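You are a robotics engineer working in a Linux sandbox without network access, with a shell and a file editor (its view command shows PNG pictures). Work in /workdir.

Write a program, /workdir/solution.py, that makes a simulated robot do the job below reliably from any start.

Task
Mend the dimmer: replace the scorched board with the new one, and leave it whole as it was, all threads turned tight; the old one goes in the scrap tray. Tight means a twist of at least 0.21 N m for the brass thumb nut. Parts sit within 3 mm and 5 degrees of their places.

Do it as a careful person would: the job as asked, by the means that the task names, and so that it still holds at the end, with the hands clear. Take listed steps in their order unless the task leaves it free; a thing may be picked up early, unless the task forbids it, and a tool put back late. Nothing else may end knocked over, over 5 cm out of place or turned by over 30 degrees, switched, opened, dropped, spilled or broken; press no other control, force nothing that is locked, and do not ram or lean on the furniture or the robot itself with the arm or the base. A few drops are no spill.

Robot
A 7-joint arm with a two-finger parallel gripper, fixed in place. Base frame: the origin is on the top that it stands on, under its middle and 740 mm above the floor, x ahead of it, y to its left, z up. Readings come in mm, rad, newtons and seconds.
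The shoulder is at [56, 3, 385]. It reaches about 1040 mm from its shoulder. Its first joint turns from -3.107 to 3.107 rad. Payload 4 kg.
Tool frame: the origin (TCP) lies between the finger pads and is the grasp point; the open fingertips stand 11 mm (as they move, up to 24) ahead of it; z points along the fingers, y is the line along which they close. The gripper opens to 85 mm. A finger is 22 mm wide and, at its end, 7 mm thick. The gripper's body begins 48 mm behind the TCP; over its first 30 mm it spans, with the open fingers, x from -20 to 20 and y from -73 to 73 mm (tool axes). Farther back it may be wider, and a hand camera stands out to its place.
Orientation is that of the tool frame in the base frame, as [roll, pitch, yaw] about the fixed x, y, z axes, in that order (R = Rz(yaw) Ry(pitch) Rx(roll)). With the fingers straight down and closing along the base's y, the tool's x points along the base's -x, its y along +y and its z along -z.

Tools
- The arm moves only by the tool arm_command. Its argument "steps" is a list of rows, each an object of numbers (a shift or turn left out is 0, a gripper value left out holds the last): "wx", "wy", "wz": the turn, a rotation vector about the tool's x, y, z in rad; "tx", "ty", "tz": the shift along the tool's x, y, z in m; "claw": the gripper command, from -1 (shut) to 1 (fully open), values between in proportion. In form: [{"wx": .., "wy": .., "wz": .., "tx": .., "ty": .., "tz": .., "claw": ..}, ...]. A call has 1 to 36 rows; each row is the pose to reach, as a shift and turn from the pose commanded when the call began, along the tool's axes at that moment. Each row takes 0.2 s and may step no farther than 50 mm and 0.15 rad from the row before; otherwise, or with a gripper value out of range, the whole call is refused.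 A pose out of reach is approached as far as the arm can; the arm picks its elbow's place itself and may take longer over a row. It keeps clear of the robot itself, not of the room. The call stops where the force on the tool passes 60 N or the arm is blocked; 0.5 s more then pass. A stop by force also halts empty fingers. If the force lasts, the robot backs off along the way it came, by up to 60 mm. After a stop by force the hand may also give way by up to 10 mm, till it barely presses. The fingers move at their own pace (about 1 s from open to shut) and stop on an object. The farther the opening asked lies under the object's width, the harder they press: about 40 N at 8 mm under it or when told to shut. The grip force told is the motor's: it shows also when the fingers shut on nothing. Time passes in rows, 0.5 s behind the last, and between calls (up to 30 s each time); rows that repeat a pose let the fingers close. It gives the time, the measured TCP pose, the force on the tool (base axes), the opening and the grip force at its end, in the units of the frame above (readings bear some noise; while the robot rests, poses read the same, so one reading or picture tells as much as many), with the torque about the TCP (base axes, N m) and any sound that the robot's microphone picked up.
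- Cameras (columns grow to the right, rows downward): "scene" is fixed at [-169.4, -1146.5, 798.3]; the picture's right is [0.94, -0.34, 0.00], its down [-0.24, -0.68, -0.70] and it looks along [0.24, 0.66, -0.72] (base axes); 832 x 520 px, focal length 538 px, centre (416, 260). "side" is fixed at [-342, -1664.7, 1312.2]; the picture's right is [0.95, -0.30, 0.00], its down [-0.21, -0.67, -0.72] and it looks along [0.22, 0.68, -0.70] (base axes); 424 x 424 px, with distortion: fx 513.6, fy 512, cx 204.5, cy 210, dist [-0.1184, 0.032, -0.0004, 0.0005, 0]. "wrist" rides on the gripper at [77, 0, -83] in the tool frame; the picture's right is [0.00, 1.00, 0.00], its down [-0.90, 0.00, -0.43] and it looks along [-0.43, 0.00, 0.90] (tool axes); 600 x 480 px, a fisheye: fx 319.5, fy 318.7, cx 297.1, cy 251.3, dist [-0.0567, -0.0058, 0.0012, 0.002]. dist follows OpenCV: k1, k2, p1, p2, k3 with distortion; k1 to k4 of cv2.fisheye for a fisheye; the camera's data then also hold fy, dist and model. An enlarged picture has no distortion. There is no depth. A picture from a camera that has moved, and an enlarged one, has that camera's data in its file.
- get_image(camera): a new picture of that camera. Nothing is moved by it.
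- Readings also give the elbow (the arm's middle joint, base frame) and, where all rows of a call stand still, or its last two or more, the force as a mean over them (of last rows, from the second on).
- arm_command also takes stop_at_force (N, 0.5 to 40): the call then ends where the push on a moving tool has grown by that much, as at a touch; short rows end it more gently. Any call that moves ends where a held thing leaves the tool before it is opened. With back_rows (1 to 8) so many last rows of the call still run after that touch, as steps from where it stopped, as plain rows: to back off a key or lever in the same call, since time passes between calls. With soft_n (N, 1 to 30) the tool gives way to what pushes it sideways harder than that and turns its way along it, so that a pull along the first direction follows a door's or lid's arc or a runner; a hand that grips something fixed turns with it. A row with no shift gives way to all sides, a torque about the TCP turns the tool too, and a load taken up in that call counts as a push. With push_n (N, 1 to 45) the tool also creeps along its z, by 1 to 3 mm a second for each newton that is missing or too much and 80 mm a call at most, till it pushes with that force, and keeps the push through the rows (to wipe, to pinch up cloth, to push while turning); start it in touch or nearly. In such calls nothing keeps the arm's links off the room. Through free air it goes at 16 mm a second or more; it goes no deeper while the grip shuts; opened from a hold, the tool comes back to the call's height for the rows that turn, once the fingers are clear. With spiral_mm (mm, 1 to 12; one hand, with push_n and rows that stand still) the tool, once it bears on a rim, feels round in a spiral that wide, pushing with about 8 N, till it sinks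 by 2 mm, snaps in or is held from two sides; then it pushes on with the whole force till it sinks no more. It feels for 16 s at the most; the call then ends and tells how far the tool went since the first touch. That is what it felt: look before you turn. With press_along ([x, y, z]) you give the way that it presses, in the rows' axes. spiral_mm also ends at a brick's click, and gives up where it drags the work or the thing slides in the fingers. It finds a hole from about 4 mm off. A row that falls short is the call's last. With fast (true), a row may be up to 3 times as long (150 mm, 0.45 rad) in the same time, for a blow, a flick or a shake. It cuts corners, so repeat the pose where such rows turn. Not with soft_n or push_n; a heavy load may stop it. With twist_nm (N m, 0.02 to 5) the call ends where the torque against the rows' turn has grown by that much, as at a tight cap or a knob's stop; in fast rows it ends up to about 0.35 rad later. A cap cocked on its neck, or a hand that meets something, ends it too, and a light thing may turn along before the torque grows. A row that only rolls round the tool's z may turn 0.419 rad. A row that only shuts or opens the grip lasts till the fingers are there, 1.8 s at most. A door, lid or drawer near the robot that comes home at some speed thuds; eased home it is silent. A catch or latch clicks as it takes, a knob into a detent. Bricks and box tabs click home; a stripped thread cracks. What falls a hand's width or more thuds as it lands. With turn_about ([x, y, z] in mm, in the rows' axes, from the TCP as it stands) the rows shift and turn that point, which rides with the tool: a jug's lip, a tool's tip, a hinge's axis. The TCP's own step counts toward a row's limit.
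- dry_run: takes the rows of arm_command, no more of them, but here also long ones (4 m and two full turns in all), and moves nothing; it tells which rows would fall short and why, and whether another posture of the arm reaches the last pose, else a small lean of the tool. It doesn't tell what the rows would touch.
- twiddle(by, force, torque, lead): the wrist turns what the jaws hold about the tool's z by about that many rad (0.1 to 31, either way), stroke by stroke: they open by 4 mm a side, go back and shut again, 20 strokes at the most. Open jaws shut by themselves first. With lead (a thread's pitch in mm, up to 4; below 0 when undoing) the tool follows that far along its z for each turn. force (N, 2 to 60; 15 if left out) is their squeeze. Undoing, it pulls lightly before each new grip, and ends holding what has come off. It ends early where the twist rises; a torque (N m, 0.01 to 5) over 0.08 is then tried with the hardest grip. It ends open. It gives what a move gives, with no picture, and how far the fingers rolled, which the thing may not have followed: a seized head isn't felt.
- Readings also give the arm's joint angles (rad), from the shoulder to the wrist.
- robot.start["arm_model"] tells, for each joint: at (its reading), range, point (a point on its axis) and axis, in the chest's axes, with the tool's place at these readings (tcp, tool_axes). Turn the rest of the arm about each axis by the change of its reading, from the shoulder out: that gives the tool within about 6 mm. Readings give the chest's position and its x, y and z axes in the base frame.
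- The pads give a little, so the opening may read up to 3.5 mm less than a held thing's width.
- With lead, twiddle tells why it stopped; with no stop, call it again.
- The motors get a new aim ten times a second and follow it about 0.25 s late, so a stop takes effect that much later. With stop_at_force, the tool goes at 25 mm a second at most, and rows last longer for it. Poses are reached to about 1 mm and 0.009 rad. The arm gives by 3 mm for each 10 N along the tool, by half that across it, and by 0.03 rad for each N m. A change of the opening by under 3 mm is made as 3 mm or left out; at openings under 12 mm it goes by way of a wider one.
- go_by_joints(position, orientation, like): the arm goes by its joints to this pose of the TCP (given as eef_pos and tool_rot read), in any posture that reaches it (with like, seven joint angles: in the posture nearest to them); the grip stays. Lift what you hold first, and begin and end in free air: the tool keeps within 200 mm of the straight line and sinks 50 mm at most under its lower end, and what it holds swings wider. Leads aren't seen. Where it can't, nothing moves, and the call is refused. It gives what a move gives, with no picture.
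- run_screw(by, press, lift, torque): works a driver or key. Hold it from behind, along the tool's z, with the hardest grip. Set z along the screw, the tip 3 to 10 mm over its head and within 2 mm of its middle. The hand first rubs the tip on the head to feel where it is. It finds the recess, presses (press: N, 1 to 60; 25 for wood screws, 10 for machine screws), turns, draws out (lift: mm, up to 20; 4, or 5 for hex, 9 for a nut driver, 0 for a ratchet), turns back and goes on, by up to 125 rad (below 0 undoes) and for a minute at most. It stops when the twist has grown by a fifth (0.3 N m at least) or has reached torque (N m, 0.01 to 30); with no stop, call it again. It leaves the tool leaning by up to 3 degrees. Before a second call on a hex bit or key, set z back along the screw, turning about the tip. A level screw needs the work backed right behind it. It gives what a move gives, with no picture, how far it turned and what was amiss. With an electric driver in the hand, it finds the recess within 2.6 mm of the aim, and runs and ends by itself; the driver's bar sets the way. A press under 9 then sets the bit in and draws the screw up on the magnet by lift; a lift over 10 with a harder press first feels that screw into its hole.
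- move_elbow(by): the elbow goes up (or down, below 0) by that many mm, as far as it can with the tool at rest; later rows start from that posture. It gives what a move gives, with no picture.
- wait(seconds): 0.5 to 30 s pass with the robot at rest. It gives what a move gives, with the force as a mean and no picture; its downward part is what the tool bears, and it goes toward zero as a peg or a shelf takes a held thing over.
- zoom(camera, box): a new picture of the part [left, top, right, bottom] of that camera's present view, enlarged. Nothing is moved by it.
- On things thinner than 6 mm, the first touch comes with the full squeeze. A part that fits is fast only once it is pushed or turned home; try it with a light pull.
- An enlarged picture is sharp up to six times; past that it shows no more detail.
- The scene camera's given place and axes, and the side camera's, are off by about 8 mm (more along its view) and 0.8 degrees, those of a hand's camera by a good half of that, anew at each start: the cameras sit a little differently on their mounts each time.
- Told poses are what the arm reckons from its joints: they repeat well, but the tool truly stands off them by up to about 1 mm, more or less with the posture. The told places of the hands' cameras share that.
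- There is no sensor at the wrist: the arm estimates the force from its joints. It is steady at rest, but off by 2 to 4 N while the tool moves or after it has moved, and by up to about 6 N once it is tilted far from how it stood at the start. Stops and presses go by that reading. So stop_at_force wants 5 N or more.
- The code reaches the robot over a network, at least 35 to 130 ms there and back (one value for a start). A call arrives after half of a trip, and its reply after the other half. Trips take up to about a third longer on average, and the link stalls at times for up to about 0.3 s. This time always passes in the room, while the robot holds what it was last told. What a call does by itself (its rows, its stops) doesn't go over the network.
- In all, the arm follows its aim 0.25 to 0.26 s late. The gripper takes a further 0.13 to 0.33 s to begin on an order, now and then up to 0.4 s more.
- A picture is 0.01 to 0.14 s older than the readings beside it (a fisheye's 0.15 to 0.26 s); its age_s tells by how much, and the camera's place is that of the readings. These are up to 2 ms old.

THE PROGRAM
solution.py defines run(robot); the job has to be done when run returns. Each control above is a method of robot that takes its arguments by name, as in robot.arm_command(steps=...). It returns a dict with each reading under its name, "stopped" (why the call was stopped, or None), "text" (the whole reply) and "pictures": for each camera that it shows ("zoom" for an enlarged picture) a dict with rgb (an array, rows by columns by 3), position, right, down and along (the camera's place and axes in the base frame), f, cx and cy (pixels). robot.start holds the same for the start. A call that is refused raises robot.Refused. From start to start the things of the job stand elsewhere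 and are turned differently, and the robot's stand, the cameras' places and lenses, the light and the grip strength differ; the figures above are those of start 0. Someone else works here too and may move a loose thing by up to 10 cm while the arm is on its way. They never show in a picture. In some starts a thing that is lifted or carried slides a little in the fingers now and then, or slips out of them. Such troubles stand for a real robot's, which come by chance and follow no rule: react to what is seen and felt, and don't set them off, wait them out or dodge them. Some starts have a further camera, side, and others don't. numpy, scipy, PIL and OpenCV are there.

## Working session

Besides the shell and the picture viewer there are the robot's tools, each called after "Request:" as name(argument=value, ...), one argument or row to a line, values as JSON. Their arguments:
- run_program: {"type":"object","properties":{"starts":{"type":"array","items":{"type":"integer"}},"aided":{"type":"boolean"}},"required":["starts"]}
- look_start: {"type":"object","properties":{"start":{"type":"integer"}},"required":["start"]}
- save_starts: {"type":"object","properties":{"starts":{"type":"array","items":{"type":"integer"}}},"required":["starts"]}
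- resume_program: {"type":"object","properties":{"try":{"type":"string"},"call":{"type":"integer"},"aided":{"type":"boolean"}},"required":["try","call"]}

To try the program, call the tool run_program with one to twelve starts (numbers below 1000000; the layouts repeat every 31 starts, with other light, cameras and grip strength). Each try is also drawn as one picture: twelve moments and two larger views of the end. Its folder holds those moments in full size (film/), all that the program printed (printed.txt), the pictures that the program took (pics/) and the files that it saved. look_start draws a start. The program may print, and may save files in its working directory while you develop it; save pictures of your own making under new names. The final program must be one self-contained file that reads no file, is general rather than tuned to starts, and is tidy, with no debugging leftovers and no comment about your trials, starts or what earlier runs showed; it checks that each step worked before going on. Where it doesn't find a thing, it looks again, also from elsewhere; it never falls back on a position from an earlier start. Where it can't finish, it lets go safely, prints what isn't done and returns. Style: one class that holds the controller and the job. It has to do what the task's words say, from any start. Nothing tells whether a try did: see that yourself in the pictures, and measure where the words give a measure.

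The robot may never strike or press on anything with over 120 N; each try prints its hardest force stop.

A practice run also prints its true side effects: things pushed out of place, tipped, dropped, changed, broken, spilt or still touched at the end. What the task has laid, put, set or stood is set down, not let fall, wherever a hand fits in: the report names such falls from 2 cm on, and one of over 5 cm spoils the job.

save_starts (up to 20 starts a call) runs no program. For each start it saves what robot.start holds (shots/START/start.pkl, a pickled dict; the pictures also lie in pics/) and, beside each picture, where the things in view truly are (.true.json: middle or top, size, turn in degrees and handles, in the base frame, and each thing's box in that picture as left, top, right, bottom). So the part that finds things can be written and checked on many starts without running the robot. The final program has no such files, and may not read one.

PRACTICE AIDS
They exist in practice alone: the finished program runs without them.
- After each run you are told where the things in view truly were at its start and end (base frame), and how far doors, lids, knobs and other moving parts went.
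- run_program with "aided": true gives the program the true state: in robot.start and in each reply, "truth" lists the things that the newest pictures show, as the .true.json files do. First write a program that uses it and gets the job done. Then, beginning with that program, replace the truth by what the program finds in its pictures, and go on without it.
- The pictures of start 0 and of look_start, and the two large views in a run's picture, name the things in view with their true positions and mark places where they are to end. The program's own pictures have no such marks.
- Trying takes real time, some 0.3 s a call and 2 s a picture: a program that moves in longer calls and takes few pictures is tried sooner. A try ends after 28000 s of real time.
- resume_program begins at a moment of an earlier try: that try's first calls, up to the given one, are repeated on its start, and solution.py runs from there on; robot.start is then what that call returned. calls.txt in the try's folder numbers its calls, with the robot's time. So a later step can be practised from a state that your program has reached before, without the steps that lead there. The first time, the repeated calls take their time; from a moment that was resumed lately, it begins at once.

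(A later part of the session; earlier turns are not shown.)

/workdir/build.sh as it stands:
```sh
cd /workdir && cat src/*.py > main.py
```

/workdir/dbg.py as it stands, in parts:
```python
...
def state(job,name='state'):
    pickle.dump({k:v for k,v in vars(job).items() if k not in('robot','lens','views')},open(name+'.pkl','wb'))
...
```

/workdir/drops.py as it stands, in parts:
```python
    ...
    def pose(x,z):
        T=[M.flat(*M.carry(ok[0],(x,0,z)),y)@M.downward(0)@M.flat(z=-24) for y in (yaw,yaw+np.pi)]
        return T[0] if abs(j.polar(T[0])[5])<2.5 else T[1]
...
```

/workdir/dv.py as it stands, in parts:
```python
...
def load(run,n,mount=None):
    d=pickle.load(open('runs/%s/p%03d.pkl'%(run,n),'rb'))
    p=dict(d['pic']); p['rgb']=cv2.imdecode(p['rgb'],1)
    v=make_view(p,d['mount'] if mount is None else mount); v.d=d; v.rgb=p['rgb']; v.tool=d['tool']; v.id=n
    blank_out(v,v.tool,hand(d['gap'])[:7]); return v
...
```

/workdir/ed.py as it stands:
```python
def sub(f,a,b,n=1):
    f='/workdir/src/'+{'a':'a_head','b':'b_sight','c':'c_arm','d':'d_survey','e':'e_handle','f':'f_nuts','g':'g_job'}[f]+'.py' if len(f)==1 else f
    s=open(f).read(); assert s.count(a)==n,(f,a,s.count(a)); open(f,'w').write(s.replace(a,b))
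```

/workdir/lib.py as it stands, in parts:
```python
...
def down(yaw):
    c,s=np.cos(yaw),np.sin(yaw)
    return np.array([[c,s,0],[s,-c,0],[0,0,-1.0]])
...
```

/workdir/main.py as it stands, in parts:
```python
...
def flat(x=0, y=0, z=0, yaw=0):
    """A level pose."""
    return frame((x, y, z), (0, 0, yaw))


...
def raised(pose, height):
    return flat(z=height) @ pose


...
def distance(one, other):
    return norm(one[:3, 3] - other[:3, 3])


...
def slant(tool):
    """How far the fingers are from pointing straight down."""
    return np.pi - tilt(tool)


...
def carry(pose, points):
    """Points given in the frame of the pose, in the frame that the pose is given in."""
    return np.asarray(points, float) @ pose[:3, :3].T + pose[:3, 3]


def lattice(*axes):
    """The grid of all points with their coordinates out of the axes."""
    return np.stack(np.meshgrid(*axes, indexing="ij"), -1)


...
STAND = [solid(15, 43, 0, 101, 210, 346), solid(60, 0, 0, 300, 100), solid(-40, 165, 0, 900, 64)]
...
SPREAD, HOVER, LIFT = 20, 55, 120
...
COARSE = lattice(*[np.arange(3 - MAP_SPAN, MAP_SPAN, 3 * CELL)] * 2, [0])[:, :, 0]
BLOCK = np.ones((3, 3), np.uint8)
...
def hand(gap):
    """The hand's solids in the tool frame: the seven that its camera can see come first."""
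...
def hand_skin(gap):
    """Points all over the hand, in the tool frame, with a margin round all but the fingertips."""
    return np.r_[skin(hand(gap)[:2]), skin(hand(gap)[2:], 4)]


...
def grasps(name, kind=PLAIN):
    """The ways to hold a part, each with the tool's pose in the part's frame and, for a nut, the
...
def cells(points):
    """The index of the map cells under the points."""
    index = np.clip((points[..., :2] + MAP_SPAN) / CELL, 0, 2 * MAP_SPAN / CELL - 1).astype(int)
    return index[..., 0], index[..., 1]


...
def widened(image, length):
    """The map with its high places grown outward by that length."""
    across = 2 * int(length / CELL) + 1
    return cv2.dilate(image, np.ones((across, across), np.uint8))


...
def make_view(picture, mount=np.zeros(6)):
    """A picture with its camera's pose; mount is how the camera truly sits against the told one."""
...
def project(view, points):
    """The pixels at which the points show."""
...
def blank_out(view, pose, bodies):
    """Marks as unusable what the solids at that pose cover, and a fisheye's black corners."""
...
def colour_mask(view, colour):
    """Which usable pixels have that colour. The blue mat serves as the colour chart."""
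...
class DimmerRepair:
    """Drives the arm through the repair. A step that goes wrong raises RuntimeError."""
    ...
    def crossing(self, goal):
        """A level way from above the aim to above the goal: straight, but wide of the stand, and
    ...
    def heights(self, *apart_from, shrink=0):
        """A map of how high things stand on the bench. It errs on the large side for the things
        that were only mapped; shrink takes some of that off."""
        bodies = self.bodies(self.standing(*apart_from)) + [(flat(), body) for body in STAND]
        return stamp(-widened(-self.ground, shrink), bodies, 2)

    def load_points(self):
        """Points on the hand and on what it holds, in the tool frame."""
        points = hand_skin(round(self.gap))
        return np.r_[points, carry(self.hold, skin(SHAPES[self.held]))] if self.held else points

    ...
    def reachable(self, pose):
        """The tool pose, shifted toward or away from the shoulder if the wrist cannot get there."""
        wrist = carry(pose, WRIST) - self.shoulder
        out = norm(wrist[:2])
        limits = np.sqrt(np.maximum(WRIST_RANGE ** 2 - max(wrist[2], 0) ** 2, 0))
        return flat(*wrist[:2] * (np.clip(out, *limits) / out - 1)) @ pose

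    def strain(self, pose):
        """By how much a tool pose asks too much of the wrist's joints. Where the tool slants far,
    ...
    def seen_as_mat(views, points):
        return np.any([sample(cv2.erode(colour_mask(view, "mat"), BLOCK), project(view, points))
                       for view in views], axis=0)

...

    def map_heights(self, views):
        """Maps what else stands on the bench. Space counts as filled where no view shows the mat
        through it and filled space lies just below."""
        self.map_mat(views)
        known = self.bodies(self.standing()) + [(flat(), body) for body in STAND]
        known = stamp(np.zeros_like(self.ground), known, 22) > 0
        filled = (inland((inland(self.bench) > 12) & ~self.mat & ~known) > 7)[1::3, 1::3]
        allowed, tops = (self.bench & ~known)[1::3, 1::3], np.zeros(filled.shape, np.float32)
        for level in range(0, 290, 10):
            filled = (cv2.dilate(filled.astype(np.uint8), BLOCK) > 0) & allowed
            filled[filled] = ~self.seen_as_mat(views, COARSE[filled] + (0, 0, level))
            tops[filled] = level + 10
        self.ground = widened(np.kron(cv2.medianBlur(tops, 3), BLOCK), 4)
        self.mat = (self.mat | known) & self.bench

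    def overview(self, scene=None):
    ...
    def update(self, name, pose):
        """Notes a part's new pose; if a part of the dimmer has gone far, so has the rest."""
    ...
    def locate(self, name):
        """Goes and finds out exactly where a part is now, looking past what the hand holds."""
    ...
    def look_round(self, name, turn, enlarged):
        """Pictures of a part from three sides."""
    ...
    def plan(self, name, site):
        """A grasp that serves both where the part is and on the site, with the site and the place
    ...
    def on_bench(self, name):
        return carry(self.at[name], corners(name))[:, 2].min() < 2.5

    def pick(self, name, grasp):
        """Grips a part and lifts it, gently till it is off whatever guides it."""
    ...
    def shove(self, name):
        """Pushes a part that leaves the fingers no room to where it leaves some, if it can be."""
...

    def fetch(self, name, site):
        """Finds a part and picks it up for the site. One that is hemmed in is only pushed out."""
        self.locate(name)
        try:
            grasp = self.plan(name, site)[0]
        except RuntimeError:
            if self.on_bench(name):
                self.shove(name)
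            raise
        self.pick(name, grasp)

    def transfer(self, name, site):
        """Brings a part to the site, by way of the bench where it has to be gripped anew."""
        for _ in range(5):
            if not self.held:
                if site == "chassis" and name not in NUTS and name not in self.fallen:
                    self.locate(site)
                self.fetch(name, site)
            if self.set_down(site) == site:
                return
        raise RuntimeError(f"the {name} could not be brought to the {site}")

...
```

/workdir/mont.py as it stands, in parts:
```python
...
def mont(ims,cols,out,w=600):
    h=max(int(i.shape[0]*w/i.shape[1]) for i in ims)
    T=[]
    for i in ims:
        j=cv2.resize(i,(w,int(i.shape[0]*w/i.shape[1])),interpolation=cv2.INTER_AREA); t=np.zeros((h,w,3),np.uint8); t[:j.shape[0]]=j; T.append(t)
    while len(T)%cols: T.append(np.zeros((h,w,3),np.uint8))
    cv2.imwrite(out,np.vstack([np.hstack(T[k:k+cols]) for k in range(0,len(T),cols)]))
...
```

```bash
cd /workdir; grep -v "miss\|  #" runs/062_start204/log.txt | head -24 | cut -c1-200; cat > t_p.py <<'E'
import pickle,numpy as np,main as M,collections,cv2
j=M.DimmerRepair.__new__(M.DimmerRepair); vars(j).update(pickle.load(open('runs/062_start204/state.pkl','rb')))
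n='new board'; print(j.at[n][:3,3],j.fallen)
for sh in (0,24):
  H=j.heights(n,shrink=sh)
  for g in M.grasps(n,M.PINCH):
    if g.width<5: continue
    T=j.at[n]@g.pose; P=M.carry(T,M.hand_skin(g.opening)); d=P[:,2]-H[M.cells(P)]; k=d.argmin()
    if sh: print(sh,round(g.yaw,1),round(np.degrees(M.slant(T))),'beyond %.0f %.0f'%(M.distance(T,j.reachable(T)),M.distance(M.raised(T,120),j.reachable(M.raised(T,120)))),'strain %.2f'%j.strain(T),'head %.0f'%d[k],P[k].round(),M.hand_skin(g.opening)[k].round())
cv2.imwrite('v/a.png',cv2.resize(cv2.applyColorMap(np.clip(H[420:820,450:850]*1.5,0,255).astype(np.uint8),cv2.COLORMAP_JET),None,fx=2,fy=2))
E
python t_p.py
```

```text
[1153] put_on new board
[1153] locate chassis
[1159]  fit p001 chassis  q 0.68 n 442 [436.67  75.96   0.    -3.13] change [-0.05 -0.18  0.   -0.    0.    0.08]
[1161]  search [2] 10 140 score 0.79 [436.73  76.14   0.    -3.22] was [436.73  76.14   0.    -3.22] 0.2s
[1164]  fit p003 chassis  q 0.68 n 442 [436.59  75.97   0.    -3.13] change [-0.12 -0.18  0.   -0.    0.    0.09]
[1164] locate new board
[1172]  fit p004 board  q 0.47 n 315 [ 75.04 234.33  -0.   116.01] change [-1.5  -1.54 -0.    0.    0.    0.01]
[1174]  search [5] 8 140 score 0.68 [ 73. 235.   0. 116.] was [ 73. 235.   0. 116.] 0.3s
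[1176]  fit p006 board  q 0.46 n 315 [ 75.   234.32  -0.   116.03] change [-1.49 -1.5  -0.    0.    0.    0.03]
[1178] shove new board
[1178] !! put_on raised there is no way to move the new board
[1178] back_off
[1180] put_on new board
[1180] locate chassis
[1190]  fit p007 chassis  q 0.65 n 442 [436.62  75.92   0.    -3.1 ] change [ 0.03 -0.04  0.   -0.    0.    0.03]
[1192]  search [8] 10 140 score 0.79 [436.59  75.97   0.    -3.13] was [436.59  75.97   0.    -3.13] 0.2s
[1195]  fit p009 chassis  q 0.66 n 442 [436.52  75.83   0.    -3.09] change [-0.07 -0.14  0.   -0.    0.    0.04]
[1195] locate new board
[1201]  fit p010 board  q 0.50 n 317 [ 74.14 234.28  -0.   115.98] change [ 0.35  0.78 -0.   -0.   -0.   -0.05]
[1203]  search [11] 8 140 score 0.66 [ 72.   234.32  -0.   116.03] was [ 75.   234.32  -0.   116.03] 0.3s
[1206]  fit p012 board  q 0.54 n 317 [ 74.2  234.29  -0.   115.97] change [ 0.33  0.73 -0.   -0.   -0.   -0.06]
[1207] shove new board
[1207] !! put_on raised there is no way to move the new board
[1207] back_off
[ 7.44266860e+01  2.34371726e+02 -2.02722145e-03] set()
24 0.0 0 beyond 0 0 strain -2.05 head -235 [-25. 285.  55.] [ 23. -67. -27.]
24 3.1 0 beyond 0 0 strain 0.29 head -235 [-25. 285.  55.] [-23.  67. -27.]
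24 0.0 7 beyond 0 0 strain -2.05 head -237 [-27. 290.  53.] [ 23. -67. -27.]
24 0.0 7 beyond 0 0 strain -2.04 head -232 [-23. 280.  58.] [ 23. -67. -27.]
24 3.1 7 beyond 0 0 strain 0.28 head -232 [-23. 280.  58.] [-23.  67. -27.]
24 3.1 7 beyond 0 0 strain 0.29 head -237 [-27. 290.  53.] [-23.  67. -27.]
24 0.0 14 beyond 0 0 strain -2.04 head -240 [-29. 294.  50.] [ 23. -67. -27.]
24 0.0 14 beyond 30 21 strain -2.03 head -229 [-20. 275.  61.] [ 23. -67. -27.]
24 3.1 14 beyond 30 21 strain 0.27 head -229 [-20. 275.  61.] [-23.  67. -27.]
24 3.1 14 beyond 0 0 strain 0.28 head -240 [-29. 294.  50.] [-23.  67. -27.]
24 0.0 21 beyond 0 0 strain -2.03 head -243 [-31. 298.  47.] [ 23. -67. -27.]
24 0.0 21 beyond 62 56 strain -2.01 head -210 [-24. 260.  80.] [ 23. -77. -44.]
24 3.1 21 beyond 62 56 strain 0.26 head -210 [-24. 260.  80.] [-23.  77. -44.]
24 3.1 21 beyond 0 0 strain 0.27 head -243 [-31. 298.  47.] [-23.  67. -27.]
24 0.0 28 beyond 0 0 strain -2.01 head -254 [-27. 402.  36.] [104. -18. -62.]
24 0.0 28 beyond 89 86 strain -1.99 head -43 [ -3. 217.  58.] [-23. -77. -44.]
24 3.1 28 beyond 89 86 strain 0.23 head -65 [ 86. 170.  36.] [104.  18. -62.]
24 3.1 28 beyond 0 0 strain 0.25 head -247 [-33. 301.  43.] [-23.  67. -27.]
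24 0.0 35 beyond 0 0 strain -1.98 head -269 [-28. 403.  21.] [104. -18. -62.]
24 0.0 35 beyond 111 111 strain -1.96 head -48 [ -0. 212.  53.] [-23. -77. -44.]
24 3.1 35 beyond 0 0 strain 0.23 head -251 [-34. 304.  39.] [-23.  67. -27.]
24 0.0 42 beyond 0 0 strain -1.95 head -284 [-28. 403.   6.] [104. -18. -62.]
24 0.0 42 beyond 127 127 strain -1.91 head -54 [  1. 209.  47.] [-23. -77. -44.]
24 3.1 42 beyond 0 0 strain 0.19 head -256 [-35. 306.  34.] [-23.  67. -27.]
24 0.0 49 beyond 0 0 strain -0.63 head -300 [-27. 401. -10.] [104. -18. -62.]
24 0.0 56 beyond 0 0 strain -0.46 head -315 [-25. 397. -25.] [104. -18. -62.]
```

View /workdir/v/a.png

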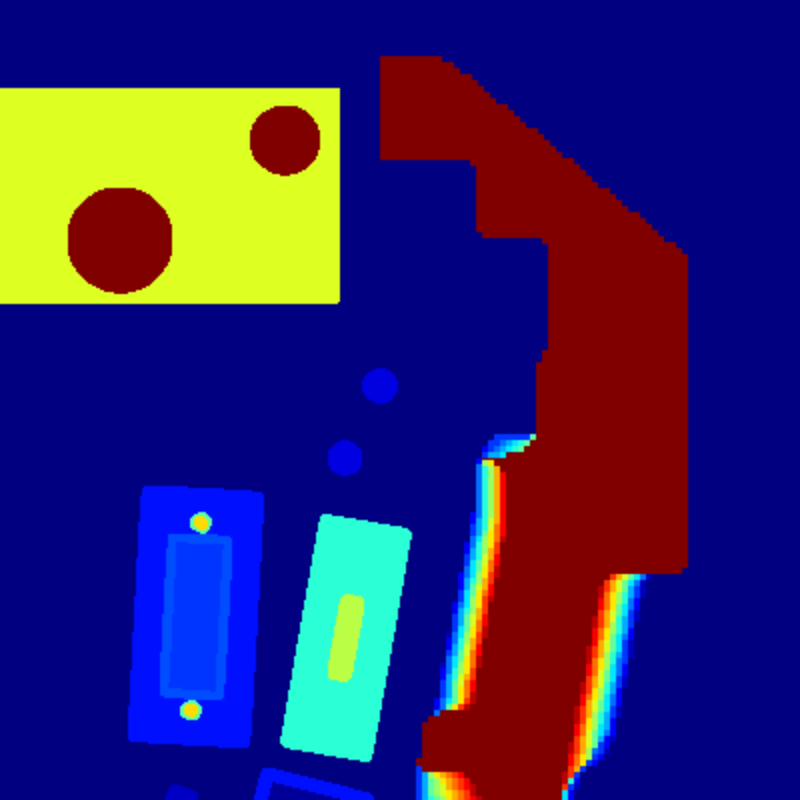

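```bash
cd /workdir && cat > t_q.py <<'E'
import pickle,numpy as np,main as M,cv2,mont,sys
S=pickle.load(open('runs/061_start204/state.pkl','rb')); ims=[]
def view(f):
    d=pickle.load(open(f,'rb')); p=dict(d['pic']); p['rgb']=cv2.imdecode(p['rgb'],1)
    v=M.make_view(p,S['mount']); M.blank_out(v,d['tool'],M.hand(d['gap'])[:7]); return v,p['rgb']
pts=M.lattice(np.arange(-140,0,20),np.arange(260,350,20),[0]).reshape(-1,3)
for f in ['runs/061_start204/p%03d.pkl'%k for k in range(1,6)]+['runs/062_start204/p005.pkl']:
    v,rgb=view(f); im=rgb[:,:,::-1].copy(); m=M.colour_mask(v,'mat')>0; im[m]=im[m]//2+np.array([0,90,0],np.uint8)
    for p in M.project(v,pts): cv2.circle(im,tuple(p.astype(int).tolist()),2,(0,0,255),-1)
    ims.append(im); print(v.pose[:3,3].round())
mont.mont(ims,3,'v/a.png',500)
E
python t_q.py
```

```text
[630.  78. 454.]
[573. 261. 454.]
[460. 414. 454.]
[269. 272. 452.]
[381. 120. 452.]
[ 22. 209. 307.]
```

View /workdir/v/a.png

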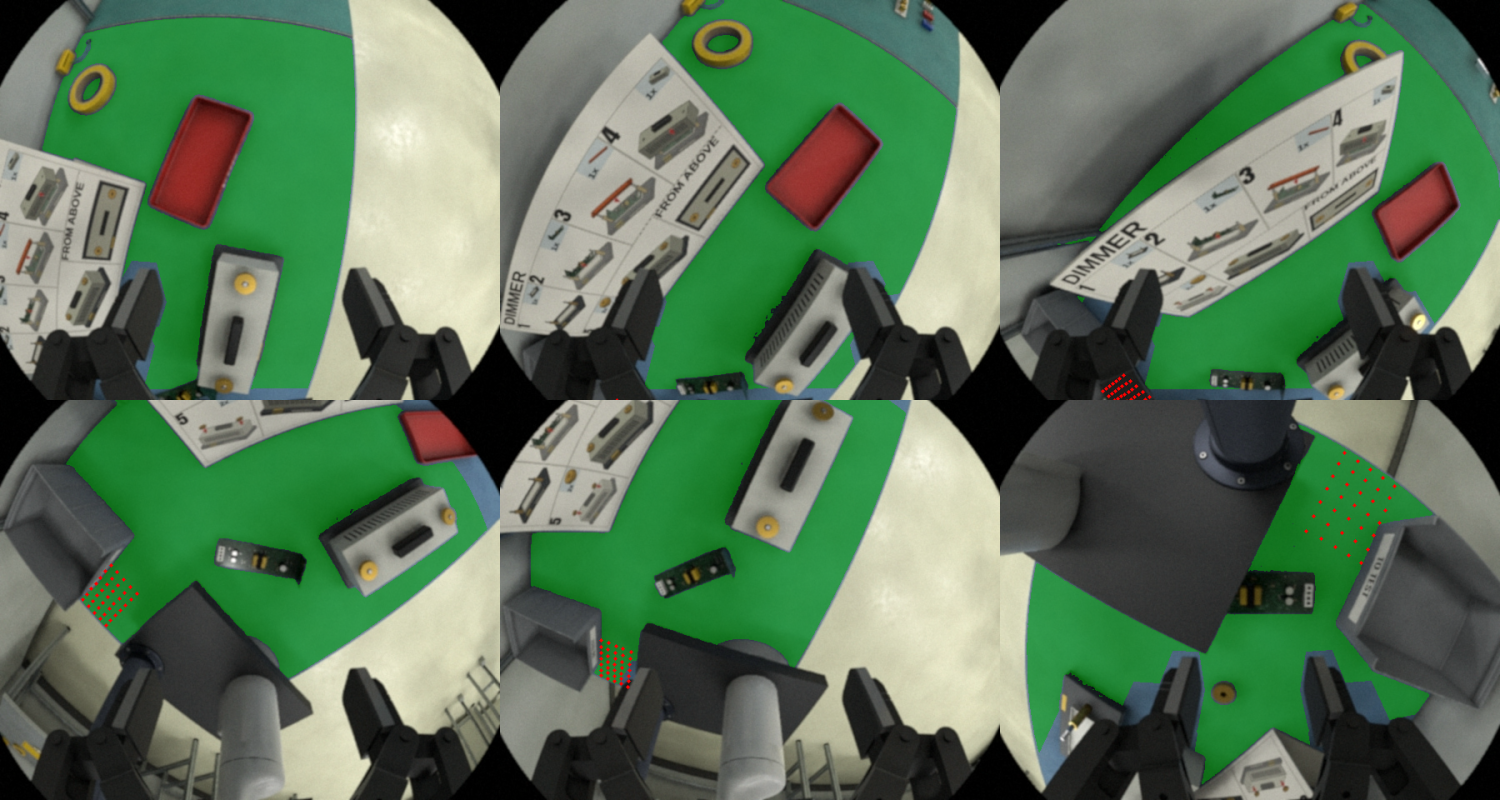

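```bash
cd /workdir && python - <<'E'
from ed import sub
sub('d','''    def map_heights(self, views):
        """Maps what else stands on the bench. Space counts as filled where no view shows the mat
        through it and filled space lies just below."""
''','''    def carve(self, views, filled, limits):
        """A height map that grows from the filled coarse cells up to the limits. Space counts as
        filled where no view shows the mat through it and filled space lies just below."""
        tops = np.zeros(filled.shape, np.float32)
        for level in range(0, 290, 10):
            filled = (cv2.dilate(filled.astype(np.uint8), BLOCK) > 0) & (limits[1::3, 1::3] > level)
            filled[filled] = ~self.seen_as_mat(views, COARSE[filled] + (0, 0, level))
            tops[filled] = level + 10
        return widened(np.kron(cv2.medianBlur(tops, 3), BLOCK), 4)

    def map_heights(self, views):
        """Maps what else stands on the bench."""
''')
sub('d','''        allowed, tops = (self.bench & ~known)[1::3, 1::3], np.zeros(filled.shape, np.float32)
        for level in range(0, 290, 10):
            filled = (cv2.dilate(filled.astype(np.uint8), BLOCK) > 0) & allowed
            filled[filled] = ~self.seen_as_mat(views, COARSE[filled] + (0, 0, level))
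            tops[filled] = level + 10
        self.ground = widened(np.kron(cv2.medianBlur(tops, 3), BLOCK), 4)
        self.mat = (self.mat | known) & self.bench
''','''        self.ground = self.carve(views, filled, 999 * (self.bench & ~known))
        self.mat = (self.mat | known) & self.bench

    def map_round(self, name):
        """Takes out of the map what a closer look round a part shows to be free."""
        views, filled = self.look_round(name, 0, False), self.ground[1::3, 1::3] > 0
        self.ground = np.minimum(self.ground, self.carve(views, filled, self.ground))
''')
sub('e','''    def fetch(self, name, site):
        """Finds a part and picks it up for the site. One that is hemmed in is only pushed out."""
        self.locate(name)
        try:
            grasp = self.plan(name, site)[0]
        except RuntimeError:
            if self.on_bench(name):
                self.shove(name)
            raise
        self.pick(name, grasp)
''','''    def find_grasp(self, name, site):
        """Finds a part and a grasp to take it to the site with, if need be after a closer look at
        the room round it. One that is hemmed in is pushed out for the next try."""
        self.locate(name)
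        with suppress(RuntimeError):
            return self.plan(name, site)[0]
        with suppress(RuntimeError):
            self.map_round(name)
        try:
            return self.plan(name, site)[0]
        except RuntimeError:
            if self.on_bench(name):
                self.shove(name)
            raise
''')
sub('e','''                self.fetch(name, site)
''','''                self.pick(name, self.find_grasp(name, site))
''')
E
sh build.sh; awk 'length>100' main.py
```

```text
(no output)
```

Request:
resume_program(
  try="060_start204",
  call=672,
)

```text
start 204: the program ran to its end; ended at 1664 s after 23 calls; force stops 0; side effects: none; picture: runs/063_start204/film.png
truly, at the start (base frame, mm): dimmer chassis middle [436.0, 77.0, 57.0], turned -3.0 degrees; new board middle [207.0, 166.0, 24.0], turned 131.0 degrees; vented cover middle [436.0, 77.0, 72.0], turned -3.0 degrees; brass thumb nut middle [342.0, 82.0, 103.0], turned -3.0 degrees; brass thumb nut middle [530.0, 72.0, 103.0], turned -3.0 degrees; scrap top [703.0, 174.0, 4.0], turned -14.0 degrees
truly, at the end (base frame, mm): dimmer chassis middle [436.0, 77.0, 57.0], turned -3.0 degrees; new board middle [73.0, 235.0, 24.0], turned 116.0 degrees; orange retaining bar middle [710.0, 28.0, 6.0], turned -20.0 degrees; vented cover middle [458.0, 226.0, 48.0], turned -10.0 degrees; brass thumb nut middle [278.0, 225.0, 8.0], turned 64.0 degrees; brass thumb nut middle [206.0, 260.0, 8.0], turned -150.0 degrees; scorched board middle [704.0, 173.0, 28.0], turned -14.0 degrees; scrap top [703.0, 174.0, 4.0], turned -14.0 degrees
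Trouble: there is no way to move the new board.
Trouble: the arm was stopped on its way (out of reach).
Trouble: the arm was stopped on its way (out of reach).
Trouble: the arm was stopped on its way (out of reach).
Trouble: the arm was stopped on its way (out of reach).
Trouble: the arm was stopped on its way (out of reach).
Trouble: the arm was stopped on its way (out of reach).
Trouble: the arm was stopped on its way (out of reach).
FAILED at new board
```

```bash
cd /workdir && grep -v "   miss" runs/063_start204/log.txt | cut -c1-420 | head -50
```

```text
[   3] put_on new board
[   3] locate chassis
[   6]   #1 arm_com 20  t 1630.8 [427.1, 92.8, 295.0] F [-0.8, -0.1, -1.9] gap 50.0 0.0 q [ 0.24  0.3  -0.01  1.89  0.01  0.95 -0.28] 
[   7]   #2 arm_com 4  t 1632.9 [462.9, 73.8, 202.0] F [-1.7, 1.7, -1.1] gap 50.0 0.0 q [ 0.19  0.51  0.01  1.93 -0.    0.7  -0.23] 
[  10]  fit p001 chassis  q 0.68 n 442 [436.63  75.93   0.    -3.12] change [-0.09 -0.22  0.   -0.    0.    0.09]
[  12]  search [2] 10 140 score 0.79 [436.73  76.14   0.    -3.22] was [436.73  76.14   0.    -3.22] 0.1s
[  14]  fit p003 chassis  q 0.70 n 442 [436.66  75.91   0.    -3.13] change [-0.06 -0.24  0.   -0.    0.    0.09]
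[  14] locate new board
[  17]   #7 arm_com 20  t 1641.1 [258.6, 161.6, 577.3] F [2.0, 1.3, -0.5] gap 50.0 0.0 q [ 0.37 -0.08 -0.21  1.38 -0.07  1.88  0.73] 
[  19]   #8 arm_com 20  t 1645.7 [77.7, 237.8, 497.3] F [0.7, 0.2, -0.4] gap 50.0 0.2 q [ 0.78 -0.09 -0.46  1.66 -0.18  1.71  2.35] 
[  20]   #9 arm_com 7  t 1647.7 [76.9, 237.3, 217.5] F [-0.2, 0.8, -0.6] gap 50.0 0.1 q [ 0.92  0.31 -0.47  2.31 -0.03  0.67  2.25] 
[  23]  fit p004 board  q 0.46 n 315 [ 75.08 234.09  -0.   115.95] change [-1.73 -1.47 -0.    0.    0.   -0.05]
[  25]  search [5] 8 140 score 0.67 [ 76. 235.   0. 116.] was [ 73. 235.   0. 116.] 0.2s
[  27]  fit p006 board  q 0.46 n 315 [ 75.13 234.12  -0.   116.06] change [-1.73 -1.52 -0.    0.    0.    0.06]
[  32]   #14 arm_com 20  t 1655.4 [78.0, 239.2, 608.1] F [0.2, 0.0, -1.2] gap 50.0 0.1 q [ 0.78 -0.04 -0.48  1.26 -0.18  2.05  2.26] ['out of reach, approached as far as the arm can: row 10 (row 10: joint 6 at its end (1 is at the shoulder); short by 18.0 mm and 0.0 rad)']
[  33] shove new board
[  33] !! put_on raised there is no way to move the new board
[  33] back_off
[  33] put_on new board
[  33] locate chassis
[  35]   #15 arm_com 20  t 1658.1 [77.3, 238.4, 609.0] F [1.3, 1.2, -0.7] gap 50.0 0.0 q [ 1.   -0.04 -0.27  1.26 -0.18  2.05  2.25] ['out of reach, approached as far as the arm can: row 1 (row 1: joint 6 at its end (1 is at the shoulder); short by 43.0 mm and 0.0 rad)']
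[  35] !! locate raised the arm was stopped on its way (out of reach)
[  35] !! put_on raised the arm was stopped on its way (out of reach)
[  35] back_off
[  35] put_on new board
[  35] locate chassis
[  35]   #16 arm_com 20  t 1659.0 [77.5, 237.0, 608.8] F [1.3, 1.7, -1.3] gap 50.0 0.0 q [ 1.   -0.04 -0.27  1.26 -0.18  2.05  2.25] ['out of reach, approached as far as the arm can: row 1 (row 1: joint 6 at its end (1 is at the shoulder); short by 43.0 mm and 0.0 rad)']
[  35] !! locate raised the arm was stopped on its way (out of reach)
[  35] !! put_on raised the arm was stopped on its way (out of reach)
[  35] back_off
[  35] put_on new board
[  35] locate chassis
[  36]   #17 arm_com 20  t 1660.0 [76.7, 236.2, 609.9] F [0.8, 1.8, -2.0] gap 50.0 0.0 q [ 1.   -0.04 -0.27  1.26 -0.18  2.06  2.25] ['out of reach, approached as far as the arm can: row 1 (row 1: joint 6 at its end (1 is at the shoulder); short by 43.0 mm and 0.0 rad)']
[  36] !! locate raised the arm was stopped on its way (out of reach)
[  36] !! put_on raised the arm was stopped on its way (out of reach)
[  36] back_off
[  36] put_on new board
[  36] locate chassis
[  37]   #18 arm_com 20  t 1660.9 [76.8, 236.2, 609.8] F [0.8, 1.9, -2.0] gap 50.0 0.0 q [ 1.   -0.04 -0.27  1.26 -0.18  2.06  2.25] ['out of reach, approached as far as the arm can: row 1 (row 1: joint 6 at its end (1 is at the shoulder); short by 44.0 mm and 0.0 rad)']
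[  37] !! locate raised the arm was stopped on its way (out of reach)
[  37] !! put_on raised the arm was stopped on its way (out of reach)
[  37] back_off
[  37] put_on new board
[  37] locate chassis
[  37]   #19 arm_com 20  t 1661.8 [76.8, 236.2, 609.8] F [0.8, 1.8, -2.1] gap 50.0 0.1 q [ 1.   -0.04 -0.27  1.26 -0.18  2.06  2.25] ['out of reach, approached as far as the arm can: row 1 (row 1: joint 6 at its end (1 is at the shoulder); short by 44.0 mm and 0.0 rad)']
[  37] !! locate raised the arm was stopped on its way (out of reach)
[  37] !! put_on raised the arm was stopped on its way (out of reach)
[  37] back_off
[  37] put_on new board
[  37] locate chassis
```

```bash
cd /workdir && python - <<'E'
import re,glob
for f in sorted(glob.glob('runs/05[2679]_*/log.txt')):
    z=[float(m) for m in re.findall(r' t [\d.]+ \[[-\d.]+, [-\d.]+, ([-\d.]+)\]',open(f).read())]
    if max(z)>560: print(f,max(z),sum(x>560 for x in z))
E
python - <<'E'
from ed import sub
sub('c','''    def route(self, goal):
        """The way to a goal: up, across just high enough to clear everything, and down."""
        poses, points = self.crossing(goal), self.load_points()
        heights = np.maximum(widened(self.heights(), 14), 45)
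''','''    @staticmethod
    def past_mast(pose, points):
        """The tool pose, shifted aside if any of its points come near the stand's mast."""
        mast = STAND[2]
        for _ in range(3):
            offsets = carry(pose, np.r_[np.zeros((1, 3)), points])[:, :2] - (mast.x, mast.y)
            lack = max(mast.length / 2 + 24 - norm(offsets, axis=1).min(), 0)
            pose = flat(*lack * offsets[0] / norm(offsets[0])) @ pose
        return pose

    def route(self, goal):
        """The way to a goal: up, across just high enough to clear everything, and down."""
        heights, points = np.clip(widened(self.heights(), 14), 45, 300), self.load_points()
        poses = [self.past_mast(pose, points) for pose in self.crossing(goal)]
''')
E
sh build.sh; awk 'length>100' main.py
```

```text
(no output)
```

Request:
resume_program(
  try="060_start204",
  call=672,
)

```text
start 204: the program ran to its end; ended at 1936 s after 167 calls; force stops 0; side effects: none; picture: runs/064_start204/film.png
truly, at the start (base frame, mm): dimmer chassis middle [436.0, 77.0, 57.0], turned -3.0 degrees; new board middle [207.0, 166.0, 24.0], turned 131.0 degrees; vented cover middle [436.0, 77.0, 72.0], turned -3.0 degrees; brass thumb nut middle [342.0, 82.0, 103.0], turned -3.0 degrees; brass thumb nut middle [530.0, 72.0, 103.0], turned -3.0 degrees; scrap top [703.0, 174.0, 4.0], turned -14.0 degrees
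truly, at the end (base frame, mm): dimmer chassis middle [436.0, 77.0, 57.0], turned -3.0 degrees; new board middle [73.0, 235.0, 24.0], turned 116.0 degrees; orange retaining bar middle [710.0, 28.0, 6.0], turned -20.0 degrees; vented cover middle [458.0, 226.0, 48.0], turned -10.0 degrees; brass thumb nut middle [278.0, 225.0, 8.0], turned 64.0 degrees; brass thumb nut middle [206.0, 260.0, 8.0], turned -150.0 degrees; scorched board middle [704.0, 173.0, 28.0], turned -14.0 degrees; scrap top [703.0, 174.0, 4.0], turned -14.0 degrees; parts bin middle [-15.0, 456.0, 63.0], turned 3.0 degrees
Trouble: there is no way to move the new board.
Trouble: there is no way to move the new board.
Trouble: there is no way to move the new board.
Trouble: there is no way to move the new board.
Trouble: there is no way to move the new board.
Trouble: there is no way to move the new board.
Trouble: there is no way to move the new board.
Trouble: there is no way to move the new board.
FAILED at new board
```

```bash
cd /workdir && grep -v "   miss" runs/064_start204/log.txt | cut -c1-200 | sed -n 12,30p; sed -i 's/062_start/064_start/' t_p.py; python t_p.py | head -24
```

```text
[  31]   #11 arm_com 20  t 1652.0 [102.1, 224.2, 266.0] F [0.1, 3.8, -0.4] gap 50.0 0.0 q [ 0.75  0.1  -0.57  2.31 -0.02  0.8  -0.03] 
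[  33]   #12 arm_com 14  t 1655.4 [119.3, 215.0, 265.7] F [0.4, 2.1, -1.3] gap 50.0 0.1 q [ 0.86  0.04 -0.44  2.36  0.02  0.75 -1.72] 
[  40]   #15 arm_com 18  t 1661.0 [79.3, 309.8, 330.2] F [1.2, 0.2, -1.3] gap 50.0 0.1 q [ 0.98  0.14 -0.58  2.    0.09  1.03 -0.1 ] 
[  44]   #18 arm_com 12  t 1665.3 [71.1, 236.4, 271.4] F [0.0, 1.3, -0.1] gap 50.0 0.0 q [ 0.79  0.03 -0.48  2.37 -0.27  0.73  1.58] 
[  48] shove new board
[  48] !! put_on raised there is no way to move the new board
[  48] back_off
[  49]   #21 arm_com 8 {'stop_at_force': 25} t 1670.2 [70.8, 236.2, 311.4] F [0.1, 1.3, -3.3] gap 50.0 0.1 q [ 0.77 -0.07 -0.46  2.29 -0.29  0.92  1.59] 
[  49] put_on new board
[  49] locate chassis
[  52]   #22 arm_com 20  t 1675.0 [324.7, 131.2, 310.9] F [0.0, 2.6, -1.7] gap 50.0 0.1 q [ 0.31  0.09 -0.12  2.11 -0.03  0.93  0.1 ] 
[  54]   #23 arm_com 8  t 1677.2 [463.6, 73.9, 201.8] F [0.7, 0.0, 0.0] gap 50.0 0.0 q [ 0.26  0.52  0.11  1.92 -0.08  0.71 -0.16] 
[  56]  fit p008 chassis  q 0.73 n 441 [436.26  76.2    0.    -3.1 ] change [-0.07  0.37  0.   -0.    0.    0.01]
[  56] locate new board
[  60]   #26 arm_com 20  t 1683.9 [113.5, 242.6, 214.7] F [1.9, 0.6, -0.5] gap 50.0 0.1 q [ 1.2   0.22 -0.17  2.39  0.07  0.53 -1.  ] 
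[  61]   #27 arm_com 2  t 1684.9 [99.4, 245.6, 214.8] F [1.8, 0.2, -1.5] gap 50.0 0.1 q [ 1.24  0.22 -0.19  2.39  0.08  0.53 -1.04] 
[  63]  fit p009 board  q 0.54 n 317 [ 74.08 234.43  -0.   115.94] change [ 0.66  1.07 -0.   -0.   -0.   -0.07]
[  66]  search [10] 8 140 score 0.68 [ 72.32 234.31  -0.   116.01] was [ 75.32 234.31  -0.   116.01] 0.3s
[  68]  fit p011 board  q 0.52 n 317 [ 74.11 234.42  -0.   115.95] change [ 0.64  1.05 -0.   -0.    0.   -0.07]
[ 7.39176608e+01  2.34360616e+02 -2.03344046e-03] set()
24 0.0 0 beyond 0 0 strain -2.05 head -200 [-10. 365.  90.] [ 88. -18. -62.]
24 3.1 0 beyond 0 0 strain 0.29 head -11 [ 74. 193.  90.] [104.  18. -62.]
24 0.0 7 beyond 0 0 strain -2.05 head -212 [-21. 388.  78.] [104. -18. -62.]
24 0.0 7 beyond 0 0 strain -2.04 head -188 [ -9. 363. 102.] [ 96. -18. -62.]
24 3.1 7 beyond 0 0 strain 0.29 head -23 [ 78. 185.  78.] [104.  18. -62.]
24 3.1 7 beyond 0 0 strain 0.29 head -11 [ -2. 391. 279.] [ -74.    0. -261.]
24 0.0 14 beyond 0 0 strain -2.04 head -225 [-24. 394.  65.] [104. -18. -62.]
24 0.0 14 beyond 30 22 strain -2.03 head -85 [ 25. 376. 115.] [104.  18. -62.]
24 3.1 14 beyond 30 22 strain 0.28 head -36 [ 81. 178.  65.] [104.  18. -62.]
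24 3.1 14 beyond 0 0 strain 0.29 head -190 [-29. 308. 100.] [-23.  60. -78.]
24 0.0 21 beyond 0 0 strain -2.03 head -239 [-26. 399.  51.] [104. -18. -62.]
24 0.0 21 beyond 62 56 strain -2.02 head -21 [  4. 219.  80.] [-23. -69. -62.]
24 3.1 21 beyond 62 56 strain 0.26 head -50 [ 83. 174.  51.] [104.  18. -62.]
24 3.1 21 beyond 0 0 strain 0.27 head -227 [-21. 310.  63.] [-23.  53. -44.]
24 0.0 28 beyond 0 0 strain -2.01 head -254 [-27. 402.  36.] [104. -18. -62.]
24 0.0 28 beyond 89 86 strain -1.99 head -43 [ -3. 217.  58.] [-23. -77. -44.]
24 3.1 28 beyond 89 86 strain 0.23 head -65 [ 85. 170.  36.] [104.  18. -62.]
24 3.1 28 beyond 0 0 strain 0.26 head -244 [-22. 309.  46.] [-23.  53. -30.]
24 0.0 35 beyond 0 0 strain -1.99 head -269 [-28. 403.  21.] [104. -18. -62.]
24 0.0 35 beyond 112 111 strain -1.96 head -48 [ -1. 212.  53.] [-23. -77. -44.]
24 3.1 35 beyond 0 0 strain 0.23 head -251 [-20. 311.  39.] [-23.  51. -27.]
24 0.0 42 beyond 0 0 strain -1.95 head -284 [-28. 403.   6.] [104. -18. -62.]
24 0.0 42 beyond 128 128 strain -1.91 head -54 [  1. 209.  47.] [-23. -77. -44.]
```

View /workdir/v/a.png

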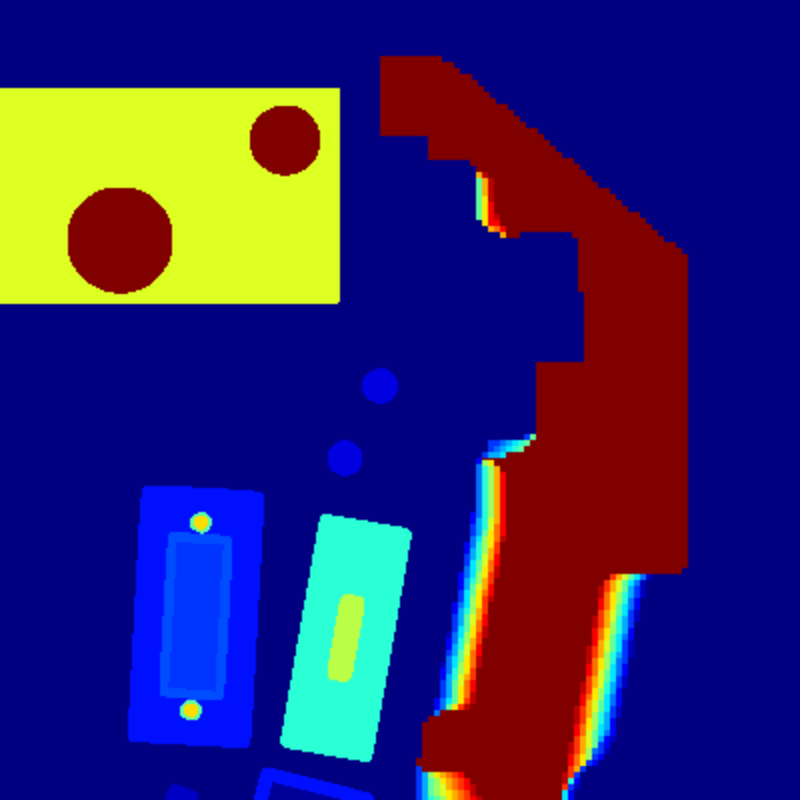

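```bash
cd /workdir && python - <<'E'
from ed import sub
sub('a','''END_GRIPS = [(flat(66.4, 0, 4.5), 26.4), (flat(-72.3, 0, 27, np.pi / 2), 1.6)]''',
'''END_GRIPS = [(flat(66.4, 0, 4.5), 26.4), (flat(66.4, 0, 4.5, np.pi / 2), 9.3),
             (flat(-72.3, 0, 27, np.pi / 2), 1.6)]''')
sub('a','''        return [(tips @ flat(yaw=yaw), width, 0, SPREAD)
                for tips, width in END_GRIPS for yaw in (0, np.pi)]''','''        return [(tips @ flat(yaw=yaw), width, 0, max(18 - width, 10))
                for tips, width in END_GRIPS for yaw in (0, np.pi)]''')
E
sh build.sh; sed -i 's/if g.width<5: continue/if not 5<g.width<12: continue/' t_p.py; python t_p.py | head -30
```

```text
[ 7.39176608e+01  2.34360616e+02 -2.03344046e-03] set()
24 1.6 0 beyond 0 0 strain -0.48 head -200 [-57. 265.  90.] [104.  18. -62.]
24 -1.6 0 beyond 0 0 strain -1.28 head -78 [ 24. 369.  72.] [ 14. -77. -44.]
24 1.6 7 beyond 0 0 strain -0.49 head -220 [-16. 350.  70.] [ 23.  77. -44.]
24 1.6 7 beyond 0 0 strain -0.48 head -187 [-47. 269. 103.] [104.  18. -62.]
24 -1.6 7 beyond 0 0 strain -1.28 head -90 [ 38. 377.  70.] [ 23. -77. -44.]
24 -1.6 7 beyond 0 0 strain -1.27 head -220 [-16. 350.  70.] [-23. -77. -44.]
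24 1.6 14 beyond 0 0 strain -0.50 head -758 [-38. 197. 142.] [  82.  -51. -136.]
24 1.6 14 beyond 0 0 strain -0.48 head -91 [ 36. 376.  69.] [-14.  77. -44.]
24 -1.6 14 beyond 0 0 strain -1.28 head -91 [ 36. 376.  69.] [ 14. -77. -44.]
24 -1.6 14 beyond 0 0 strain -1.26 head -629 [-37. 199. 271.] [ -49.   49. -261.]
24 1.6 21 beyond 0 0 strain -0.52 head -772 [-51. 191. 128.] [  82.  -51. -136.]
24 1.6 21 beyond 0 0 strain -0.49 head -90 [ 35. 375.  70.] [ -5.  77. -44.]
24 -1.6 21 beyond 0 0 strain -1.27 head -90 [ 35. 375.  70.] [  5. -77. -44.]
24 -1.6 21 beyond 0 0 strain -1.24 head -644 [-64. 186. 256.] [ -49.   49. -261.]
24 1.6 28 beyond 0 0 strain -0.54 head -788 [-62. 185. 112.] [  82.  -51. -136.]
24 1.6 28 beyond 0 0 strain -0.50 head -157 [ 58. 386. 113.] [  0.  77. -94.]
24 -1.6 28 beyond 0 0 strain -1.26 head -157 [ 58. 386. 113.] [  0. -77. -94.]
24 -1.6 28 beyond 0 0 strain -1.21 head -661 [-50. 198. 239.] [  -8.   45. -240.]
24 1.6 35 beyond 0 0 strain -0.57 head -806 [-72. 181.  94.] [  82.  -51. -136.]
24 1.6 35 beyond 0 0 strain -0.52 head -107 [ 46. 380.  63.] [ -5.  77. -44.]
24 -1.6 35 beyond 0 0 strain -1.24 head -107 [ 46. 380.  63.] [  5. -77. -44.]
24 -1.6 35 beyond 0 0 strain -1.19 head -722 [-55. 197. 178.] [ -16.   43. -192.]
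24 1.6 42 beyond 0 0 strain -0.60 head -813 [-68. 183.  87.] [  65.  -51. -136.]
24 1.6 42 beyond 0 0 strain -0.55 head -111 [245. 419. 179.] [ -66.   25. -261.]
24 -1.6 42 beyond 0 0 strain -1.21 head -182 [187. 420.  98.] [  82.  -51. -166.]
24 -1.6 42 beyond 0 0 strain -1.16 head -757 [-47. 199. 143.] [  -8.   45. -160.]
24 1.6 49 beyond 0 0 strain -0.26 head -827 [-10. 182.  73.] [ 23. -77. -94.]
24 -1.6 49 beyond 0 0 strain -0.51 head -215 [198. 417.  75.] [  82.  -43. -166.]
24 1.6 56 beyond 0 0 strain -0.36 head -840 [-15. 179.  60.] [ 23. -77. -94.]
```

```bash
cd /workdir && cp src060/d_survey.py src/d_survey.py && python - <<'E'
from ed import sub
sub('e','''    def find_grasp(self, name, site):
        """Finds a part and a grasp to take it to the site with, if need be after a closer look at
        the room round it. One that is hemmed in is pushed out for the next try."""
        self.locate(name)
        with suppress(RuntimeError):
            return self.plan(name, site)[0]
        with suppress(RuntimeError):
            self.map_round(name)
        try:
            return self.plan(name, site)[0]
        except RuntimeError:
            if self.on_bench(name):
                self.shove(name)
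            raise
''','''    def fetch(self, name, site):
        """Finds a part and picks it up for the site. One that is hemmed in is only pushed out."""
        self.locate(name)
        try:
            grasp = self.plan(name, site)[0]
        except RuntimeError:
            if self.on_bench(name):
                self.shove(name)
            raise
        self.pick(name, grasp)
''')
sub('e','''                self.pick(name, self.find_grasp(name, site))
''','''                self.fetch(name, site)
''')
E
sh build.sh; diff final060.py main.py; (OMP_NUM_THREADS=1 python t_mov.py 300 'new board' 5 > m1.txt &  OMP_NUM_THREADS=1 python t_mov.py 300 'new board' 6 > m2.txt; wait); cat m1.txt m2.txt
```

```text
249a250,253
> # Grips at the ends of a board whose middle cannot be got at: on its terminal block and on its card.
> END_GRIPS = [(flat(66.4, 0, 4.5), 26.4), (flat(66.4, 0, 4.5, np.pi / 2), 9.3),
>              (flat(-72.3, 0, 27, np.pi / 2), 1.6)]
> 
314c318
< def makeshift_grips(name):
---
> def spare_grips(name, kind):
315a320,322
>     if kind == PINCH:
>         return [(tips @ flat(yaw=yaw), width, 0, max(18 - width, 10))
>                 for tips, width in END_GRIPS for yaw in (0, np.pi)]
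333c340
<     grips = [(*grip, SPREAD) for grip in GRIPS[name]] if kind == PLAIN else makeshift_grips(name)
---
>     grips = [(*grip, SPREAD) for grip in GRIPS[name]] if kind == PLAIN else spare_grips(name, kind)
794a802,811
>     @staticmethod
>     def past_mast(pose, points):
>         """The tool pose, shifted aside if any of its points come near the stand's mast."""
>         mast = STAND[2]
>         for _ in range(3):
>             offsets = carry(pose, np.r_[np.zeros((1, 3)), points])[:, :2] - (mast.x, mast.y)
>             lack = max(mast.length / 2 + 24 - norm(offsets, axis=1).min(), 0)
>             pose = flat(*lack * offsets[0] / norm(offsets[0])) @ pose
>         return pose
> 
797,798c814,815
<         poses, points = self.crossing(goal), self.load_points()
<         heights = np.maximum(widened(self.heights(), 14), 45)
---
>         heights, points = np.clip(widened(self.heights(), 14), 45, 300), self.load_points()
>         poses = [self.past_mast(pose, points) for pose in self.crossing(goal)]
1340c1357,1358
<         choices = pinches(name, self.at[name]) if kind == PINCH else grasps(name, kind)
---
>         askew = kind == PINCH and name in NUTS
>         choices = pinches(name, self.at[name]) if askew else grasps(name, kind)
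1353c1371
<         if name in NUTS:
---
>         if name in NUTS + BOARDS:
1445c1463
<         shifts = sorted(lattice(*[np.arange(-72, 73, 4)] * 2, [0]).reshape(-1, 3), key=norm)
---
>         shifts = sorted(lattice(*[np.arange(-120, 121, 4)] * 2, [0]).reshape(-1, 3), key=norm)
runs/057_start177/state.pkl [ 76. 193.] -101 [  1.5 193.9]
runs/056_start165/state.pkl [ 48. 202.] 107 [  1.6 202. ]
NONE 2
shoves 0 kind 0 bench w22 2
shoves 0 kind 0 bench w24 10
shoves 0 kind 0 chassis w22 141
shoves 0 kind 0 chassis w24 127
shoves 0 kind 1 bench w24 1
shoves 0 kind 2 bench w2 8
shoves 0 kind 2 bench w26 4
shoves 0 kind 2 bench w9 5
time [0.1 0.3 2. ]
runs/059_start190/state.pkl [108. 179.] -77 [  1.3 185.2]
NONE 1
shoves 0 kind 0 bench w22 1
shoves 0 kind 0 bench w24 6
shoves 0 kind 0 chassis w22 131
shoves 0 kind 0 chassis w24 140
shoves 0 kind 2 bench w2 5
shoves 0 kind 2 bench w26 12
shoves 0 kind 2 bench w9 4
time [0.  0.3 1.9]
```

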